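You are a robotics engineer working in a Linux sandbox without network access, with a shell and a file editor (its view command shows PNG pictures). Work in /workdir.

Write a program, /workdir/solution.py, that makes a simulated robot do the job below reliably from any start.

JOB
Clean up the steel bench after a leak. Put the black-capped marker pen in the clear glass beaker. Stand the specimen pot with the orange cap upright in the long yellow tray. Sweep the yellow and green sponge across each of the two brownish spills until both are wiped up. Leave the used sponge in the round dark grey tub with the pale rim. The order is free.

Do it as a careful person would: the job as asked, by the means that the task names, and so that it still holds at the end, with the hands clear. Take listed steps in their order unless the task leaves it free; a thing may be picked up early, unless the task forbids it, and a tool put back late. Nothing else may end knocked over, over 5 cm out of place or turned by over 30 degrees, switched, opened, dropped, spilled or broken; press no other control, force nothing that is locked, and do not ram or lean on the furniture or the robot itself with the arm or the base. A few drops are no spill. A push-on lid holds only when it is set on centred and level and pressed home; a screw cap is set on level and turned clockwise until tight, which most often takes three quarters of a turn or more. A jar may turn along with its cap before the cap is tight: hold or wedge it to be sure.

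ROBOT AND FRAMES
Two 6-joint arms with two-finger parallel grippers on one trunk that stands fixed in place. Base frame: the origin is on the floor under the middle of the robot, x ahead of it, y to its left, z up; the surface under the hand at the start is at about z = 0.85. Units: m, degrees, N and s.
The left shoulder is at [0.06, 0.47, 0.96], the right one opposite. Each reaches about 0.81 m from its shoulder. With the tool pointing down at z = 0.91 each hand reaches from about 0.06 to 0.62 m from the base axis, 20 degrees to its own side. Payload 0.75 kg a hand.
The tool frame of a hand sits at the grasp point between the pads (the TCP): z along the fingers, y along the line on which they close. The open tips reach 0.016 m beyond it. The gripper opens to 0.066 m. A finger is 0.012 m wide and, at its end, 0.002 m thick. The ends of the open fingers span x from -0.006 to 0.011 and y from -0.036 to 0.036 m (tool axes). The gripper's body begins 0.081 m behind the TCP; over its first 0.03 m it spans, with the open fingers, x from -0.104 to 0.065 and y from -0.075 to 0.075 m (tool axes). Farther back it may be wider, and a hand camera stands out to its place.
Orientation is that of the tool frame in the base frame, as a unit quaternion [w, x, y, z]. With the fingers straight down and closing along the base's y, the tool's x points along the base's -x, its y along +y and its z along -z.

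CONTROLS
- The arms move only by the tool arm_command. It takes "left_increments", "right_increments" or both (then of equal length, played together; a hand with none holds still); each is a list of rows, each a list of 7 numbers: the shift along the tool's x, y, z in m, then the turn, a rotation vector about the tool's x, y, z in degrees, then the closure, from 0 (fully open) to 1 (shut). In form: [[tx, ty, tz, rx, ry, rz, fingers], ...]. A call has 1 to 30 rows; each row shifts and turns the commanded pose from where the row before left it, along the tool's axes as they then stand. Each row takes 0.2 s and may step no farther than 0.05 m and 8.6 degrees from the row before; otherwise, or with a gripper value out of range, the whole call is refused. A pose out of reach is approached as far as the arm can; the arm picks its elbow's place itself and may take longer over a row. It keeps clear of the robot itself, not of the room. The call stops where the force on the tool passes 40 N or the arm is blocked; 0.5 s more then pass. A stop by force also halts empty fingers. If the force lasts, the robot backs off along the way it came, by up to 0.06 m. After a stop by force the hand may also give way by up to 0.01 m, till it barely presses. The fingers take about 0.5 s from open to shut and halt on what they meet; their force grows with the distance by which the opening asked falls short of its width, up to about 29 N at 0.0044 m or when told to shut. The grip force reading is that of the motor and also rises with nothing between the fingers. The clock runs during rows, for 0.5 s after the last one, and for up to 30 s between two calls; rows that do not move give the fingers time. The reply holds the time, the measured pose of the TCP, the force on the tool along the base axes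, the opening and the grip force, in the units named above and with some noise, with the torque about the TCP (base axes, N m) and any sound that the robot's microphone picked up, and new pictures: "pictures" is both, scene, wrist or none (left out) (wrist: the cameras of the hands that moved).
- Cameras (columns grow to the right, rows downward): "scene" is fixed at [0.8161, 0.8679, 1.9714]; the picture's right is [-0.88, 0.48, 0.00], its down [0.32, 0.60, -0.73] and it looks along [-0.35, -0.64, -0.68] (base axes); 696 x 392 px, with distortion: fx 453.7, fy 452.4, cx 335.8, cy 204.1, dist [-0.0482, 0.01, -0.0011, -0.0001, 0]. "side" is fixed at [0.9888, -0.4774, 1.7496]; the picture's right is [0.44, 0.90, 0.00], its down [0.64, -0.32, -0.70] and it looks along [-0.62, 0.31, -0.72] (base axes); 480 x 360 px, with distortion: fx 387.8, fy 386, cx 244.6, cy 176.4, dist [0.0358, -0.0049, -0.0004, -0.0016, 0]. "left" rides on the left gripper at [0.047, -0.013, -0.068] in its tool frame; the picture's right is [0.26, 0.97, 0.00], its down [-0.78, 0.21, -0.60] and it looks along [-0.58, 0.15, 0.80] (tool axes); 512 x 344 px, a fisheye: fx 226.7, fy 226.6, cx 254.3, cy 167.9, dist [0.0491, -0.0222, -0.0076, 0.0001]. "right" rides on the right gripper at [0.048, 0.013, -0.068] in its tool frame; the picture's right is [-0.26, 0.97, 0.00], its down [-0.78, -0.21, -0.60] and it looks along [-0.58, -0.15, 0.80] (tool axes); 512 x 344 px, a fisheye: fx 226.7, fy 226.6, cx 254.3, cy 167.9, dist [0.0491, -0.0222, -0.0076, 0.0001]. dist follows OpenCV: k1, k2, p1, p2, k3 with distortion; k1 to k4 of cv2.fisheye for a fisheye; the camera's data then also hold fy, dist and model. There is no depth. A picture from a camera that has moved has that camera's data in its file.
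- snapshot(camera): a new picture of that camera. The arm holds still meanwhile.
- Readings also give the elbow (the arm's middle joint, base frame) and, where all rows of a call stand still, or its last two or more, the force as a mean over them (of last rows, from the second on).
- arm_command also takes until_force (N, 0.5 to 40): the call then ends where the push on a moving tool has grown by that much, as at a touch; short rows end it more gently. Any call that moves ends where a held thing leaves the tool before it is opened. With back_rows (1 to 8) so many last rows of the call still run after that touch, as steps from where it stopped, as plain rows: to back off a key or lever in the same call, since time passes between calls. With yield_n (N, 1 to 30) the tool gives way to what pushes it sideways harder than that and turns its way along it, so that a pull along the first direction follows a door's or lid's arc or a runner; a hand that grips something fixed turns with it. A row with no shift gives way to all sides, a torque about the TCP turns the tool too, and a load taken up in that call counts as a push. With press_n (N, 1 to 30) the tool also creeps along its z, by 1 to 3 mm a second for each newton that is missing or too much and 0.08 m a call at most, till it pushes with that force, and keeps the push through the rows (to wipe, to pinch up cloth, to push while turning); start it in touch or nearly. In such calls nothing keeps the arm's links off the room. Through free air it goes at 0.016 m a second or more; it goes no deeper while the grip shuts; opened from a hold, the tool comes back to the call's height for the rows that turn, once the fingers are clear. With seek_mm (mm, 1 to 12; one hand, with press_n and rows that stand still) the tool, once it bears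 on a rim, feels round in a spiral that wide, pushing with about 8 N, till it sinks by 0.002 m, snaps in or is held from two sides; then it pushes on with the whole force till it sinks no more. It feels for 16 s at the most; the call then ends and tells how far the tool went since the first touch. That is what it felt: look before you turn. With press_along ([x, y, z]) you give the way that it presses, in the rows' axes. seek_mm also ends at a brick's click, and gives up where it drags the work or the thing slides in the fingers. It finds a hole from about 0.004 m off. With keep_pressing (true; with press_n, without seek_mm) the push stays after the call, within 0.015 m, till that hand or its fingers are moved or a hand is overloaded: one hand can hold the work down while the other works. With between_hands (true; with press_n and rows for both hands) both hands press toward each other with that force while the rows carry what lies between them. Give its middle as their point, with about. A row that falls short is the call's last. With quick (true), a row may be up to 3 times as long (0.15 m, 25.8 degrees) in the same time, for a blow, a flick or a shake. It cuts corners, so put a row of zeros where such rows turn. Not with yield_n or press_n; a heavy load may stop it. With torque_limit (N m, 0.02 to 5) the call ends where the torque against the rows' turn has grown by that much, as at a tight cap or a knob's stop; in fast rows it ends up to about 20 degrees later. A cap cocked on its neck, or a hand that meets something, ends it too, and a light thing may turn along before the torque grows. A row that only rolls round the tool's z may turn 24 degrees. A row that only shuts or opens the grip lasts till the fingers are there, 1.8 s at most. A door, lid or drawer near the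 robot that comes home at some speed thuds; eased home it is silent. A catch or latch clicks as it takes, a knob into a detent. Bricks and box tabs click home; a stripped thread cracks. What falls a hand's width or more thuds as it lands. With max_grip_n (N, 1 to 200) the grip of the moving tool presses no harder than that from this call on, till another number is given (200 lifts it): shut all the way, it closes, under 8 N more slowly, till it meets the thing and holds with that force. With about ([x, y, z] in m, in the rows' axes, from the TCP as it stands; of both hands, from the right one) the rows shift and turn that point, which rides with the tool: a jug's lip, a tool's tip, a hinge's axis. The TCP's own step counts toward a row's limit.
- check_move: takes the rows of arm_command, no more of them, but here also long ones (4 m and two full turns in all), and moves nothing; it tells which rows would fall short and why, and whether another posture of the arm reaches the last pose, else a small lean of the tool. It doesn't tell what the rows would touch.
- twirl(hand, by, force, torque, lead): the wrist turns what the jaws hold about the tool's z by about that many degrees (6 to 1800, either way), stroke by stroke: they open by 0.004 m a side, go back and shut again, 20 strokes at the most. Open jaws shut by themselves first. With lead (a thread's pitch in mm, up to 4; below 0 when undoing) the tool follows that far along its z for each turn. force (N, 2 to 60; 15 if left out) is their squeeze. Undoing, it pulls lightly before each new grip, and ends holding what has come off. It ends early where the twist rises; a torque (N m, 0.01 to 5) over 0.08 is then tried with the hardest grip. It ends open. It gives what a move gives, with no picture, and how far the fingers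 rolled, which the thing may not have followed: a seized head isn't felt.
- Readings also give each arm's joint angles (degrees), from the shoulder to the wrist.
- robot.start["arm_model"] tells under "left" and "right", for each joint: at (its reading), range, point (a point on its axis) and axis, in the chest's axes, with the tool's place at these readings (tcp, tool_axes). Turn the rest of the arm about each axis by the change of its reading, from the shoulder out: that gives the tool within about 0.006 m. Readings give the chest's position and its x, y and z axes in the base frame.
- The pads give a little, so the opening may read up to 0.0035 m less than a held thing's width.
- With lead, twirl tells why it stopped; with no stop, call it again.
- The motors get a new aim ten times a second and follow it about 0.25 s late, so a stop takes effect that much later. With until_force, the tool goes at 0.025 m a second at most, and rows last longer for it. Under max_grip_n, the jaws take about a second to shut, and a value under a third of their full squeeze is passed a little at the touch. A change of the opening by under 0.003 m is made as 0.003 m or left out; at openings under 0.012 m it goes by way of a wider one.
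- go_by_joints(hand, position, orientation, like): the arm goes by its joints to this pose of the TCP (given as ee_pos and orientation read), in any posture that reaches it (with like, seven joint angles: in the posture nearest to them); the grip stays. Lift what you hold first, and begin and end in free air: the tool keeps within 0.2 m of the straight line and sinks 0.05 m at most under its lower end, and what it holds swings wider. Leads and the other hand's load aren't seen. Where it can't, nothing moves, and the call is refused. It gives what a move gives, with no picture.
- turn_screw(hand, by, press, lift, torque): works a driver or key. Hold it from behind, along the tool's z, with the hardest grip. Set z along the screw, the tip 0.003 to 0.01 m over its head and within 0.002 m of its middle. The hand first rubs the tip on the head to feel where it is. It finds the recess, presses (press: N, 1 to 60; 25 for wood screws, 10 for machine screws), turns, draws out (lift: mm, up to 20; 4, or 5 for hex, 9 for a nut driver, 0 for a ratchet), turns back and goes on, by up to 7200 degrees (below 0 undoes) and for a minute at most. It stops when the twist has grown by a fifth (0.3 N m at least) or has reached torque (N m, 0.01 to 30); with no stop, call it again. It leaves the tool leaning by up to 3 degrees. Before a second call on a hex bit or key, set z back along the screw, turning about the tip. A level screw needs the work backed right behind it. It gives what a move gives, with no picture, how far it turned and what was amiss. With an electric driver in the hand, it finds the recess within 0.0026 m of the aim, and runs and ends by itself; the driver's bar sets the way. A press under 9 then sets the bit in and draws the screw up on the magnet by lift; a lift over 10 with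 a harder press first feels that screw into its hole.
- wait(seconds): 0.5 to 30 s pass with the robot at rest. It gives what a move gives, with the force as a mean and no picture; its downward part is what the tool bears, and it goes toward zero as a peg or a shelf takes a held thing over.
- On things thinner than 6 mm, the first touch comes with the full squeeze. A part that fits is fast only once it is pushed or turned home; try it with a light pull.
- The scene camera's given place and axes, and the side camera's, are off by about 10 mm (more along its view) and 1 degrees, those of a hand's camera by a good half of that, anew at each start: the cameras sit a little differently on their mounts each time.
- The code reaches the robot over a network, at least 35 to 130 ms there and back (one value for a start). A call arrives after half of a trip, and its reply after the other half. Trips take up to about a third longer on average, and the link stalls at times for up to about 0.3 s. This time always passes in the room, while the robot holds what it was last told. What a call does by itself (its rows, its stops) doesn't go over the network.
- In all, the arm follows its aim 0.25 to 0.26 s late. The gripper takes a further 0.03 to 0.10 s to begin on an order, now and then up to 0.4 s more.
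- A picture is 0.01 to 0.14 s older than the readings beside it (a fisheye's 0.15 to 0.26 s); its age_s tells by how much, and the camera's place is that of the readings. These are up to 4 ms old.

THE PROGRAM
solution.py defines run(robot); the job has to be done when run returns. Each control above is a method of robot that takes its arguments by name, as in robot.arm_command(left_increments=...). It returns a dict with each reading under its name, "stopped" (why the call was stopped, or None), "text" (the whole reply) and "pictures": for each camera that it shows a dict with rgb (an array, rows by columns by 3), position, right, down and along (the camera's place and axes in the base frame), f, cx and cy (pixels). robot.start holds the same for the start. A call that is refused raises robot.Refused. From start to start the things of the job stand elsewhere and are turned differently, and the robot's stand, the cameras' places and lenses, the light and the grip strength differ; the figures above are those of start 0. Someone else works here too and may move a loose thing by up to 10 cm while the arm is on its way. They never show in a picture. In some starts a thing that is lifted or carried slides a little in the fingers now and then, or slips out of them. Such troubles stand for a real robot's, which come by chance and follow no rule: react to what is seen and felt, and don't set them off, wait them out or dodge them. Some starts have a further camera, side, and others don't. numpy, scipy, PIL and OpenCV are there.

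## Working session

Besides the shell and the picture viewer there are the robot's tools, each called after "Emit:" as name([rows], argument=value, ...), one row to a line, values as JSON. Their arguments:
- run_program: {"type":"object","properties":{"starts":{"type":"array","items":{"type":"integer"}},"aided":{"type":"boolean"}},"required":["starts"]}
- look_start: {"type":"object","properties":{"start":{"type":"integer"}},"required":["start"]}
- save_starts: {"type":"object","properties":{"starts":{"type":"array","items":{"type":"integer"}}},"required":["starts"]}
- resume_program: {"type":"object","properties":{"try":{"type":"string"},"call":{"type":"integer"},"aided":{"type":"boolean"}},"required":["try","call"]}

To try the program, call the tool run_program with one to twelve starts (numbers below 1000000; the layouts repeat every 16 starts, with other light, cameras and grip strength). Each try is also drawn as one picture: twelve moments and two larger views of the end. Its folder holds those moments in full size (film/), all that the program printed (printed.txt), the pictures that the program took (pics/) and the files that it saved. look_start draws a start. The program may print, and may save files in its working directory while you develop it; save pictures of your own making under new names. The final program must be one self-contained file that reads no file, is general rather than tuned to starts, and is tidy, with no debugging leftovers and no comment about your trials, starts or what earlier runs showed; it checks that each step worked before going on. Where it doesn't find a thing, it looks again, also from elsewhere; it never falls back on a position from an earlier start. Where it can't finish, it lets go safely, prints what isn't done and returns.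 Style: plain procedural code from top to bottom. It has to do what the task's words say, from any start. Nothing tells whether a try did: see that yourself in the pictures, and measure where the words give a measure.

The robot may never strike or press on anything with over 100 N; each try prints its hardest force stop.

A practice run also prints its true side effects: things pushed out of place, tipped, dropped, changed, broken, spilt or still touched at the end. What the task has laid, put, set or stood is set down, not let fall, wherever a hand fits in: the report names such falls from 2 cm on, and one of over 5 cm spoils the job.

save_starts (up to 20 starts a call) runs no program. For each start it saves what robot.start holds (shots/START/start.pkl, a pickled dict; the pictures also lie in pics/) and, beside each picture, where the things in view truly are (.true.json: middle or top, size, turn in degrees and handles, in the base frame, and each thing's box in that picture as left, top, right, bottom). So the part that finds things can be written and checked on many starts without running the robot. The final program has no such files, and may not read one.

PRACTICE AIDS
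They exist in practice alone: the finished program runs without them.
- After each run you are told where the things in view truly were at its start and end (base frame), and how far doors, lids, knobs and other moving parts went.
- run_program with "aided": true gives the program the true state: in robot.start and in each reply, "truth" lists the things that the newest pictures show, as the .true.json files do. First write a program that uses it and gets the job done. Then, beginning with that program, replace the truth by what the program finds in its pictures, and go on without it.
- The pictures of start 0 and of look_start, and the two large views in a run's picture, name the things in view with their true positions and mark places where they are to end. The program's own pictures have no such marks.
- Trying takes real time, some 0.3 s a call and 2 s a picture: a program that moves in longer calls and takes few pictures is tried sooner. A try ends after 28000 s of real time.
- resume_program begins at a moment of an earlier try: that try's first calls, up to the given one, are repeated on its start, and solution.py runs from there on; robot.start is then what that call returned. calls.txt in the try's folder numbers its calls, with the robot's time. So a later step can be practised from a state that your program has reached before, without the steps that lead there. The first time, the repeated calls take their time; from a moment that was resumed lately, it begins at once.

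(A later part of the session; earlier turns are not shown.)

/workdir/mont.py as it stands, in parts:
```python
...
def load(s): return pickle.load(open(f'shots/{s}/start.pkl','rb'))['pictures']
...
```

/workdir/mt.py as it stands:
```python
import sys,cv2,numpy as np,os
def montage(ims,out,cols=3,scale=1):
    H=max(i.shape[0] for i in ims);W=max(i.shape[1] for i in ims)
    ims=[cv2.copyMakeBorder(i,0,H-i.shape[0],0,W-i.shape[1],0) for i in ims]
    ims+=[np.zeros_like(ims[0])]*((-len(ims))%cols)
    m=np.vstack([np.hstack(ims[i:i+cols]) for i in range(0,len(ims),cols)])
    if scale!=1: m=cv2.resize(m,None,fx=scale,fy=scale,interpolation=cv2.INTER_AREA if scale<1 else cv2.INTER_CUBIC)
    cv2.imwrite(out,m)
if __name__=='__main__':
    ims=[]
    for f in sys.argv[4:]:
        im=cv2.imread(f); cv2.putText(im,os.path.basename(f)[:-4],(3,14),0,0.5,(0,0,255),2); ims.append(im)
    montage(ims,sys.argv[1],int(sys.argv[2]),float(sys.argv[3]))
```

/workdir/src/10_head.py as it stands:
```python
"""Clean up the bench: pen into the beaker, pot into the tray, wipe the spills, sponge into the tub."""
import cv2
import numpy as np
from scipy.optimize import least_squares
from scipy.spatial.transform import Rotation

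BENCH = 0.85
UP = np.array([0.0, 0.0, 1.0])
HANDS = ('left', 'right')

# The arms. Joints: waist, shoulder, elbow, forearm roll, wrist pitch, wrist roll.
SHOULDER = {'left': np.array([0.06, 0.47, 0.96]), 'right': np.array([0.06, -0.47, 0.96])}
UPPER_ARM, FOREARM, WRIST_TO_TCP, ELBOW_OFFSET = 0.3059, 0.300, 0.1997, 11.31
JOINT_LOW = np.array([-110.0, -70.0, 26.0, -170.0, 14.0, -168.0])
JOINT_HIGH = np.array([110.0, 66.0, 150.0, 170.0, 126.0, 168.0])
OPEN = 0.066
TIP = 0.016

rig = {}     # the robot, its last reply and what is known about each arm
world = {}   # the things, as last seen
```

Emit:
run_program(starts=[4], aided=true)

```text
start 4: the program ran to its end; ended at 130 s after 121 calls; force stops 0; side effects: sponge was laid on the spill, not wiped over it; picture: runs/004_start4/film.png
truly, at the start (base frame, m): marker pen middle [0.574, 0.113, 0.859], turned -39.0 degrees; lab beaker middle [0.555, 0.263, 0.897], turned 62.0 degrees; specimen pot middle [0.405, -0.13, 0.884], turned 90.0 degrees; drip tray top [0.455, 0.293, 0.854], turned 87.0 degrees; sponge middle [0.425, 0.084, 0.866]; waste tub middle [0.488, -0.411, 0.92], turned 79.0 degrees; pot cap middle [0.405, -0.13, 0.915], turned 90.0 degrees; yellow drip tray middle [0.455, 0.292, 0.871], turned 87.0 degrees
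truly, at the end (base frame, m): marker pen middle [0.574, 0.113, 0.859], turned -39.0 degrees; lab beaker middle [0.555, 0.263, 0.897], turned 62.0 degrees; specimen pot middle [0.405, -0.13, 0.884], turned 90.0 degrees; drip tray top [0.455, 0.293, 0.854], turned 87.0 degrees; sponge middle [0.425, 0.084, 0.866]; waste tub middle [0.488, -0.411, 0.92], turned 79.0 degrees; wire loop middle [0.682, -0.428, 0.96], turned 90.0 degrees; wire loop middle [0.682, -0.472, 0.96], turned 90.0 degrees; loop stand middle [0.675, -0.45, 0.872], turned -90.0 degrees; turntable disc middle [0.69, -0.29, 0.877], turned to 0.0 degrees (shut 0.0, open 360.0); plate turntable middle [0.69, -0.29, 0.86], turned -90.0 degrees; pot cap middle [0.405, -0.13, 0.915], turned 90.0 degrees; yellow drip tray middle [0.455, 0.292, 0.871], turned 87.0 degrees; petri dish lid middle [0.8, -0.51, 0.861], turned -40.0 degrees; petri dish lid middle [0.69, -0.15, 0.861], turned -90.0 degrees; purple agar dish middle [0.8, -0.51, 0.857], turned -40.0 degrees
truly, parts that move: turntable disc turns from 0 (shut) to 360 (open) degrees: 0 at the start, 0 to 0 on the way, 0 at the end; incubator switch turns from 0 (shut) to 90 (open) degrees: 0 at the start, 0 to 0 on the way, 0 at the end
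survey 13 room 0.145 [-0.9 -2.2  2.9] [-0.1 -1.   1.1] None
survey 16 room 0.198 [ 0.2 -3.2 -2.3] [ 0.4 -0.2  0.3] None
survey 6 room 0.208 [-1.2 -1.2  2.9] [ 0.   0.7 -0.4] None
survey 8 room 0.196 [0.4 0.9 0.4] [-0.5  1.9  0.3] None
survey 6 room 0.207 [ 1.2  2.  -3.2] [ 0.9 -0.3 -1.4] None
survey 9 room 0.177 [ 0.9 -1.8 -0.7] [-0.6 -1.4 -0.3] None
sponge 6 room 0.125 [-1.9 -2.3 -0.6] [-1.  -1.  -0.9] None
sponge 3 room 0.076 [-0.5 -0.2  2.6] [ 0.5  0.5 -0.9] None
sponge 2 room 0.058 [ 0.1  1.  -2.4] [ 0.3  0.2 -1.4] None
pen 5 room 0.043 [-2.1  1.5  2.1] [-0.8  0.6  1.7] None
pen 3 room 0.015 [0.6 0.3 0.5] [ 0.1 -1.2 -1.2] None
skip pen -0.0009234960986578278
beaker 6 room 0.023 [ 2.9 -0.8 -1.6] [ 1.3  0.7 -1.3] None
beaker 34 room 0.109 [ 2.4  1.  -2.2] [ 0.1 -0.7  1.3] None
beaker 3 room 0.070 [-1.8 -0.3 -1.4] [ 0.6 -0.4 -1.3] None
tray 21 room 0.071 [-1.2 -0.9  4. ] [ 0.1 -0.2 -1.3] None
tray 3 room 0.054 [-1.9  0.4  0.9] [-0.1 -0.1 -1.6] None
pot 16 room 0.049 [ 1.  3. -6.] [ 0.1 -0.7 -0.3] None
pot 3 room 0.027 [ 0.7 -2.2  0.7] [-0.8 -1.1 -1.5] None
survey 27 room 0.059 [-1.3  1.7  1.8] [-1.1 -0.8 -0.9] None
survey 10 room 0.134 [ 0.8 -1.3  3.2] [-0.2  1.2  1.5] None
survey 6 room 0.143 [ 0.1 -1.  -2.2] [ 1.6 -0.6  0.3] None
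survey 7 room 0.132 [-0.8  0.1  2. ] [-1.4  0.5  0.1] None
pot 6 room 0.079 [0.5 1.7 2.9] [-0.1 -0.6 -0.6] None
pot 3 room 0.022 [-1.9 -3.  -2.9] [ 0.5 -0.6 -1.3] None
tub 12 room 0.026 [0.2 1.3 5.6] [ 0.1 -0.7 -1.6] None
tub 3 room 0.034 [-1.4 -1.  -1. ] [-0.9 -0.3 -1.2] None
```

```bash
cd /workdir; sed -i "s/        print(tag,len(ps).*//" collect.py; cat src/10_head.py src/20_geometry.py src/30_motion.py src/40_plan.py collect.py > solution.py; python3 - <<'E'
import pickle,cv2
from mt import montage
st,log,T=pickle.load(open('runs/004_start4/log.pkl','rb'))
print([k for k in log[0].keys()][:12])
ims=[]
for i,r in enumerate(log):
    if r['tag'] in('survey','scene'): continue
    im=r['pictures'][r['hand']]['rgb'][:,:,::-1].copy(); cv2.putText(im,f"{i} {r['tag']}",(3,14),0,0.5,(0,0,255),2); ims.append(im)
montage(ims[:16],'v/a.png',4,0.9)
E
```

```text
['stopped', 'text', 'taken', 'truth', 'pictures', 'tag', 'hand', 'right_ee_pos', 'right_orientation', 'right_contact_force', 'right_torque', 'right_gripper_width']
```

View /workdir/v/a.png

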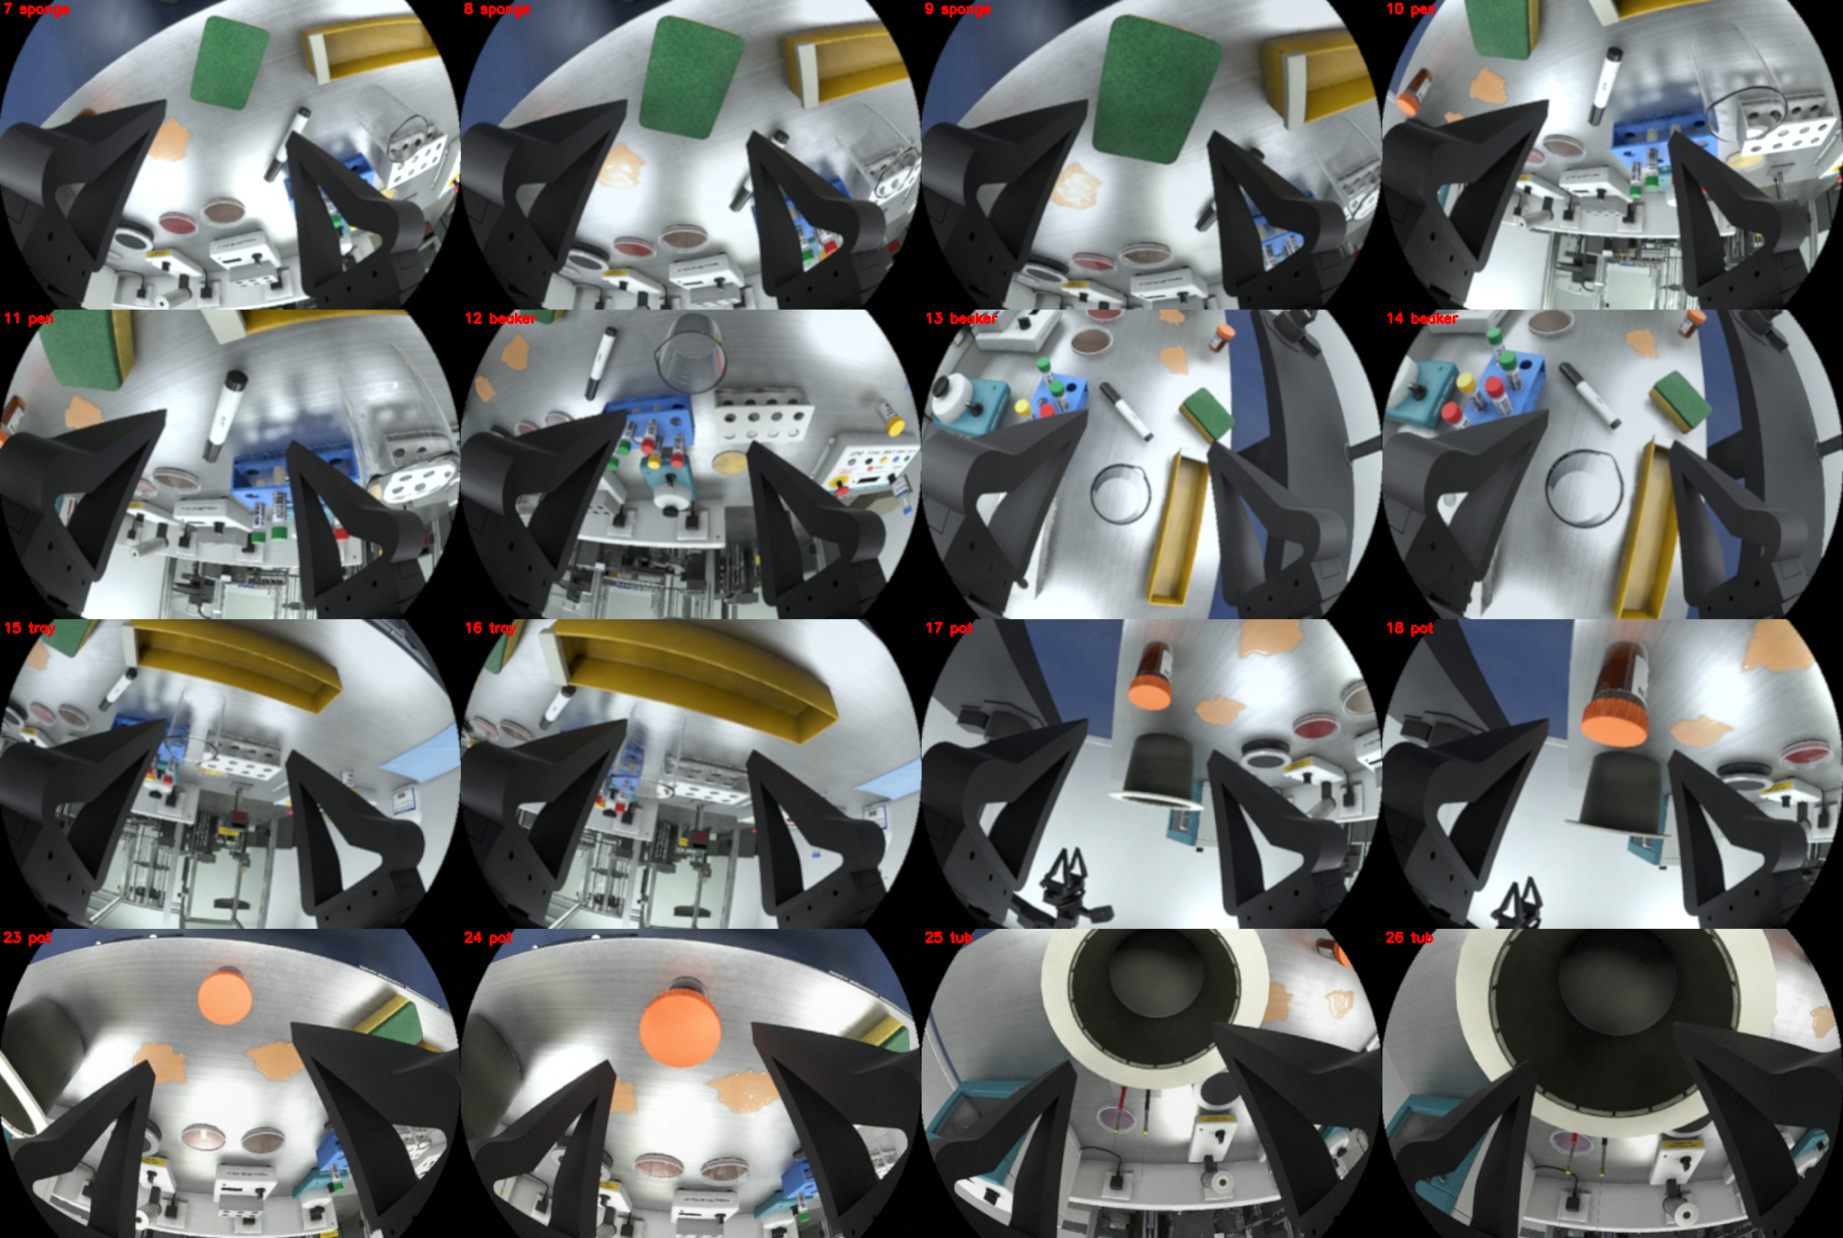

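Emit:
run_program(starts=[1,6,10,13,18], aided=true)

```text
start 1: the program ran to its end; ended at 127 s after 122 calls; force stops 0; side effects: sponge was laid on the spill, not wiped over it; picture: runs/005_start1/film.png
truly, at the start (base frame, m): marker pen middle [0.489, 0.152, 0.859], turned -51.0 degrees; lab beaker middle [0.542, 0.328, 0.897], turned 5.0 degrees; specimen pot middle [0.355, -0.08, 0.884], turned 90.0 degrees; drip tray top [0.424, 0.465, 0.854], turned 25.0 degrees; sponge middle [0.38, 0.169, 0.866]; waste tub middle [0.44, -0.464, 0.92], turned 62.0 degrees; pot cap middle [0.355, -0.08, 0.915], turned 90.0 degrees; tube cap middle [0.617, 0.202, 0.948], turned -99.0 degrees; tube cap middle [0.617, 0.238, 0.948], turned -110.0 degrees; wire loop middle [0.631, -0.422, 0.96], turned 90.0 degrees; wire loop middle [0.631, -0.378, 0.96], turned 90.0 degrees; tube cap middle [0.653, 0.166, 0.948], turned -66.0 degrees; sample tube middle [0.617, 0.202, 0.903], turned -99.0 degrees; tube cap middle [0.653, 0.238, 0.948], turned -77.0 degrees; sample tube middle [0.617, 0.238, 0.903], turned -110.0 degrees; tube cap middle [0.653, 0.274, 0.948], turned -88.0 degrees
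truly, at the end (base frame, m): marker pen middle [0.489, 0.152, 0.859], turned -51.0 degrees; lab beaker middle [0.542, 0.328, 0.897], turned 5.0 degrees; specimen pot middle [0.355, -0.08, 0.884], turned 90.0 degrees; drip tray top [0.424, 0.465, 0.854], turned 25.0 degrees; sponge middle [0.38, 0.169, 0.866]; waste tub middle [0.44, -0.464, 0.92], turned 62.0 degrees; wire loop middle [0.631, -0.422, 0.96], turned 90.0 degrees; wire loop middle [0.631, -0.378, 0.96], turned 90.0 degrees; loop stand middle [0.625, -0.4, 0.872], turned -90.0 degrees; yellow drip tray middle [0.423, 0.464, 0.871], turned 25.0 degrees; incubator switch middle [0.7, -0.65, 1.111], turned to 0.0 degrees (shut 0.0, open 90.0); turntable disc middle [0.64, -0.24, 0.877], turned to 0.0 degrees (shut 0.0, open 360.0); plate turntable middle [0.64, -0.24, 0.86], turned -90.0 degrees; incubator door middle [0.642, -0.746, 0.981], turned to 0.0 degrees (shut 0.0, open 110.0); petri dish lid middle [0.75, -0.46, 0.861], turned -40.0 degrees; purple agar dish middle [0.75, -0.46, 0.857], turned -40.0 degrees
truly, parts that move: incubator switch turns from 0 (shut) to 90 (open) degrees: 0 at the start, 0 to 0 on the way, 0 at the end; top bench unit drawer slides from 0 (shut) to 475 (open) mm: 0 at the start, 0 to 0 on the way, 0 at the end; turntable disc turns from 0 (shut) to 360 (open) degrees: 0 at the start, 0 to 0 on the way, 0 at the end; incubator door turns from 0 (shut) to 110 (open) degrees: 0 at the start, 0 to 0 on the way, 0 at the end

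start 6: the program ran to its end; ended at 137 s after 126 calls; force stops 0; side effects: sponge was laid on the spill, not wiped over it; picture: runs/005_start6/film.png
truly, at the start (base frame, m): marker pen middle [0.419, 0.162, 0.859], turned -92.0 degrees; lab beaker middle [0.373, 0.305, 0.897], turned 41.0 degrees; specimen pot middle [0.255, -0.08, 0.884], turned 90.0 degrees; drip tray top [0.299, 0.473, 0.854], turned 144.0 degrees; sponge middle [0.292, 0.135, 0.866]; waste tub middle [0.324, -0.398, 0.92], turned -98.0 degrees; wire loop middle [0.531, -0.422, 0.96], turned 90.0 degrees; tube cap middle [0.517, 0.202, 0.948], turned -99.0 degrees; tube cap middle [0.517, 0.238, 0.948], turned -110.0 degrees; wire loop middle [0.531, -0.378, 0.96], turned 90.0 degrees; tube cap middle [0.553, 0.166, 0.948], turned -66.0 degrees; tube cap middle [0.553, 0.238, 0.948], turned -77.0 degrees; tube cap middle [0.553, 0.274, 0.948], turned -88.0 degrees; incubator switch middle [0.6, -0.65, 1.111], turned to 0.0 degrees (shut 0.0, open 90.0); sample tube middle [0.517, 0.202, 0.903], turned -99.0 degrees; sample tube middle [0.517, 0.238, 0.903], turned -110.0 degrees
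truly, at the end (base frame, m): marker pen middle [0.419, 0.162, 0.859], turned -92.0 degrees; lab beaker middle [0.373, 0.305, 0.897], turned 41.0 degrees; specimen pot middle [0.255, -0.08, 0.884], turned 90.0 degrees; drip tray top [0.299, 0.473, 0.854], turned 144.0 degrees; sponge middle [0.292, 0.135, 0.866]; waste tub middle [0.324, -0.398, 0.92], turned -98.0 degrees; wire loop middle [0.531, -0.378, 0.96], turned 90.0 degrees; wire loop middle [0.531, -0.422, 0.96], turned 90.0 degrees; loop stand middle [0.525, -0.4, 0.872], turned -90.0 degrees; yellow drip tray middle [0.3, 0.472, 0.871], turned 144.0 degrees; turntable disc middle [0.54, -0.24, 0.877], turned to 0.0 degrees (shut 0.0, open 360.0); plate turntable middle [0.54, -0.24, 0.86], turned -90.0 degrees; pot cap middle [0.255, -0.08, 0.915], turned 90.0 degrees; white tube rack middle [0.535, 0.41, 0.875], turned -90.0 degrees; tube cap middle [0.517, 0.238, 0.948], turned -110.0 degrees; petri dish lid middle [0.65, -0.46, 0.861], turned -40.0 degrees
truly, parts that move: incubator switch turns from 0 (shut) to 90 (open) degrees: 0 at the start, 0 to 0 on the way, 0 at the end; turntable disc turns from 0 (shut) to 360 (open) degrees: 0 at the start, 0 to 0 on the way, 0 at the end; steriliser switch turns from 0 (shut) to 90 (open) degrees: 0 at the start, 0 to 0 on the way, 0 at the end
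skip pen 0.004220281233706991
skip pen -0.012365255176205476

start 10: the program ran to its end; ended at 126 s after 123 calls; force stops 0; side effects: sponge was laid on the spill, not wiped over it; picture: runs/005_start10/film.png
truly, at the start (base frame, m): marker pen middle [0.458, 0.051, 0.859], turned -179.0 degrees; lab beaker middle [0.286, 0.232, 0.897], turned -60.0 degrees; specimen pot middle [0.255, -0.13, 0.884], turned 90.0 degrees; drip tray top [0.31, 0.363, 0.854], turned 16.0 degrees; sponge middle [0.31, 0.125, 0.866]; waste tub middle [0.333, -0.574, 0.92], turned 56.0 degrees; pot cap middle [0.255, -0.13, 0.915], turned 90.0 degrees; yellow drip tray middle [0.308, 0.363, 0.871], turned 16.0 degrees; pot cap middle [0.52, 0.63, 0.915], turned -85.0 degrees; white tube rack middle [0.535, 0.36, 0.875], turned -90.0 degrees; specimen pot middle [0.52, 0.63, 0.884], turned -85.0 degrees; tube cap middle [0.553, 0.224, 0.948], turned -88.0 degrees; tube cap middle [0.517, 0.188, 0.948], turned -110.0 degrees; petri dish lid middle [0.54, -0.15, 0.861], turned -90.0 degrees; blood agar dish middle [0.54, -0.15, 0.857], turned -90.0 degrees; petri dish lid middle [0.535, -0.035, 0.861], turned -65.0 degrees
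truly, at the end (base frame, m): marker pen middle [0.458, 0.051, 0.859], turned -179.0 degrees; lab beaker middle [0.286, 0.232, 0.897], turned -60.0 degrees; specimen pot middle [0.255, -0.13, 0.884], turned 90.0 degrees; drip tray top [0.31, 0.363, 0.854], turned 16.0 degrees; sponge middle [0.31, 0.125, 0.866]; waste tub middle [0.333, -0.574, 0.92], turned 56.0 degrees; wire loop middle [0.532, -0.472, 0.96], turned 90.0 degrees; wire loop middle [0.532, -0.428, 0.96], turned 90.0 degrees; loop stand middle [0.525, -0.45, 0.872], turned -90.0 degrees; yellow drip tray middle [0.308, 0.363, 0.871], turned 16.0 degrees; incubator switch middle [0.6, -0.7, 1.111], turned to 0.0 degrees (shut 0.0, open 90.0); incubator door middle [0.543, -0.795, 0.981], turned to 0.0 degrees (shut 0.0, open 110.0); pot cap middle [0.52, 0.63, 0.915], turned -85.0 degrees; petri dish lid middle [0.65, -0.51, 0.861], turned -40.0 degrees; purple agar dish middle [0.65, -0.51, 0.857], turned -40.0 degrees; white tube rack middle [0.535, 0.36, 0.875], turned -90.0 degrees
truly, parts that move: turntable disc turns from 0 (shut) to 360 (open) degrees: 0 at the start, 0 to 0 on the way, 0 at the end; incubator switch turns from 0 (shut) to 90 (open) degrees: 0 at the start, 0 to 0 on the way, 0 at the end; steriliser switch turns from 0 (shut) to 90 (open) degrees: 0 at the start, 0 to 0 on the way, 0 at the end; incubator door turns from 0 (shut) to 110 (open) degrees: 0 at the start, 0 to 0 on the way, 0 at the end

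start 13: the program ran to its end; ended at 128 s after 120 calls; force stops 0; side effects: sponge was laid on the spill, not wiped over it; picture: runs/005_start13/film.png
truly, at the start (base frame, m): marker pen middle [0.523, 0.294, 0.859], turned 35.0 degrees; lab beaker middle [0.51, 0.425, 0.897], turned -166.0 degrees; specimen pot middle [0.355, 0.02, 0.884], turned 90.0 degrees; drip tray top [0.405, 0.492, 0.854], turned -94.0 degrees; sponge middle [0.363, 0.286, 0.866]; waste tub middle [0.408, -0.331, 0.92], turned 75.0 degrees; yellow drip tray middle [0.405, 0.493, 0.871], turned -94.0 degrees; pot cap middle [0.355, 0.02, 0.915], turned 90.0 degrees; incubator switch middle [0.7, -0.55, 1.111], turned to 0.0 degrees (shut 0.0, open 90.0); tube cap middle [0.617, 0.302, 0.948], turned -99.0 degrees; tube cap middle [0.617, 0.338, 0.948], turned -110.0 degrees; wire loop middle [0.631, -0.322, 0.96], turned 90.0 degrees; incubator door middle [0.642, -0.646, 0.981], turned to 0.0 degrees (shut 0.0, open 110.0); wire loop middle [0.631, -0.278, 0.96], turned 90.0 degrees; tube cap middle [0.653, 0.338, 0.948], turned -77.0 degrees; tube cap middle [0.653, 0.266, 0.948], turned -66.0 degrees
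truly, at the end (base frame, m): marker pen middle [0.523, 0.294, 0.859], turned 35.0 degrees; lab beaker middle [0.51, 0.425, 0.897], turned -166.0 degrees; specimen pot middle [0.355, 0.02, 0.884], turned 90.0 degrees; drip tray top [0.405, 0.492, 0.854], turned -94.0 degrees; sponge middle [0.363, 0.286, 0.866]; waste tub middle [0.408, -0.331, 0.92], turned 75.0 degrees; wire loop middle [0.631, -0.322, 0.96], turned 90.0 degrees; wire loop middle [0.631, -0.278, 0.96], turned 90.0 degrees; loop stand middle [0.625, -0.3, 0.872], turned -90.0 degrees; yellow drip tray middle [0.405, 0.493, 0.871], turned -94.0 degrees; turntable disc middle [0.64, -0.14, 0.877], turned to 0.0 degrees (shut 0.0, open 360.0); plate turntable middle [0.64, -0.14, 0.86], turned -90.0 degrees; incubator switch middle [0.7, -0.55, 1.111], turned to 0.0 degrees (shut 0.0, open 90.0); pot cap middle [0.355, 0.02, 0.915], turned 90.0 degrees; petri dish lid middle [0.75, -0.36, 0.861], turned -40.0 degrees; purple agar dish middle [0.75, -0.36, 0.857], turned -40.0 degrees
truly, parts that move: incubator switch turns from 0 (shut) to 90 (open) degrees: 0 at the start, 0 to 0 on the way, 0 at the end; incubator door turns from 0 (shut) to 110 (open) degrees: 0 at the start, 0 to 0 on the way, 0 at the end; top bench unit drawer slides from 0 (shut) to 475 (open) mm: 0 at the start, 0 to 0 on the way, 0 at the end; turntable disc turns from 0 (shut) to 360 (open) degrees: 0 at the start, 0 to 0 on the way, 0 at the end; steriliser switch turns from 0 (shut) to 90 (open) degrees: 0 at the start, 0 to 0 on the way, 0 at the end

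start 18: the program ran to its end; ended at 141 s after 132 calls; force stops 0; side effects: sponge was laid on the spill, not wiped over it; picture: runs/005_start18/film.png
truly, at the start (base frame, m): marker pen middle [0.488, 0.088, 0.859], turned -178.0 degrees; lab beaker middle [0.523, 0.225, 0.897], turned -7.0 degrees; specimen pot middle [0.355, -0.08, 0.884], turned 90.0 degrees; drip tray top [0.395, 0.427, 0.854], turned -107.0 degrees; sponge middle [0.386, 0.209, 0.866]; waste tub middle [0.418, -0.486, 0.92], turned -41.0 degrees; pot cap middle [0.355, -0.08, 0.915], turned 90.0 degrees; tube cap middle [0.617, 0.202, 0.948], turned -99.0 degrees; tube cap middle [0.617, 0.238, 0.948], turned -110.0 degrees; yellow drip tray middle [0.395, 0.428, 0.871], turned -107.0 degrees; tube cap middle [0.653, 0.166, 0.948], turned -66.0 degrees; sample tube middle [0.617, 0.202, 0.903], turned -99.0 degrees; tube cap middle [0.653, 0.238, 0.948], turned -77.0 degrees; sample tube middle [0.617, 0.238, 0.903], turned -110.0 degrees; tube cap middle [0.653, 0.274, 0.948], turned -88.0 degrees; sample tube middle [0.653, 0.166, 0.903], turned -66.0 degrees
truly, at the end (base frame, m): marker pen middle [0.412, 0.101, 0.859], turned 179.0 degrees; lab beaker middle [0.523, 0.225, 0.897], turned -7.0 degrees; specimen pot middle [0.355, -0.08, 0.884], turned 90.0 degrees; drip tray top [0.395, 0.427, 0.854], turned -107.0 degrees; sponge middle [0.386, 0.209, 0.866]; waste tub middle [0.418, -0.486, 0.92], turned -41.0 degrees; wire loop middle [0.631, -0.422, 0.96], turned 90.0 degrees; wire loop middle [0.631, -0.378, 0.96], turned 90.0 degrees; loop stand middle [0.625, -0.4, 0.872], turned -90.0 degrees; yellow drip tray middle [0.395, 0.428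, 0.871], turned -107.0 degrees; incubator switch middle [0.7, -0.65, 1.111], turned to 0.0 degrees (shut 0.0, open 90.0); incubator door middle [0.642, -0.746, 0.981], turned to 0.0 degrees (shut 0.0, open 110.0); turntable disc middle [0.64, -0.24, 0.877], turned to 0.0 degrees (shut 0.0, open 360.0); petri dish lid middle [0.75, -0.46, 0.861], turned -40.0 degrees; plate turntable middle [0.64, -0.24, 0.86], turned -90.0 degrees; purple agar dish middle [0.75, -0.46, 0.857], turned -40.0 degrees
truly, parts that move: incubator switch turns from 0 (shut) to 90 (open) degrees: 0 at the start, 0 to 0 on the way, 0 at the end; top bench unit drawer slides from 0 (shut) to 475 (open) mm: 0 at the start, 0 to 0 on the way, 0 at the end; turntable disc turns from 0 (shut) to 360 (open) degrees: 0 at the start, 0 to 0 on the way, 0 at the end; incubator door turns from 0 (shut) to 110 (open) degrees: 0 at the start, 0 to 0 on the way, 0 at the end
```

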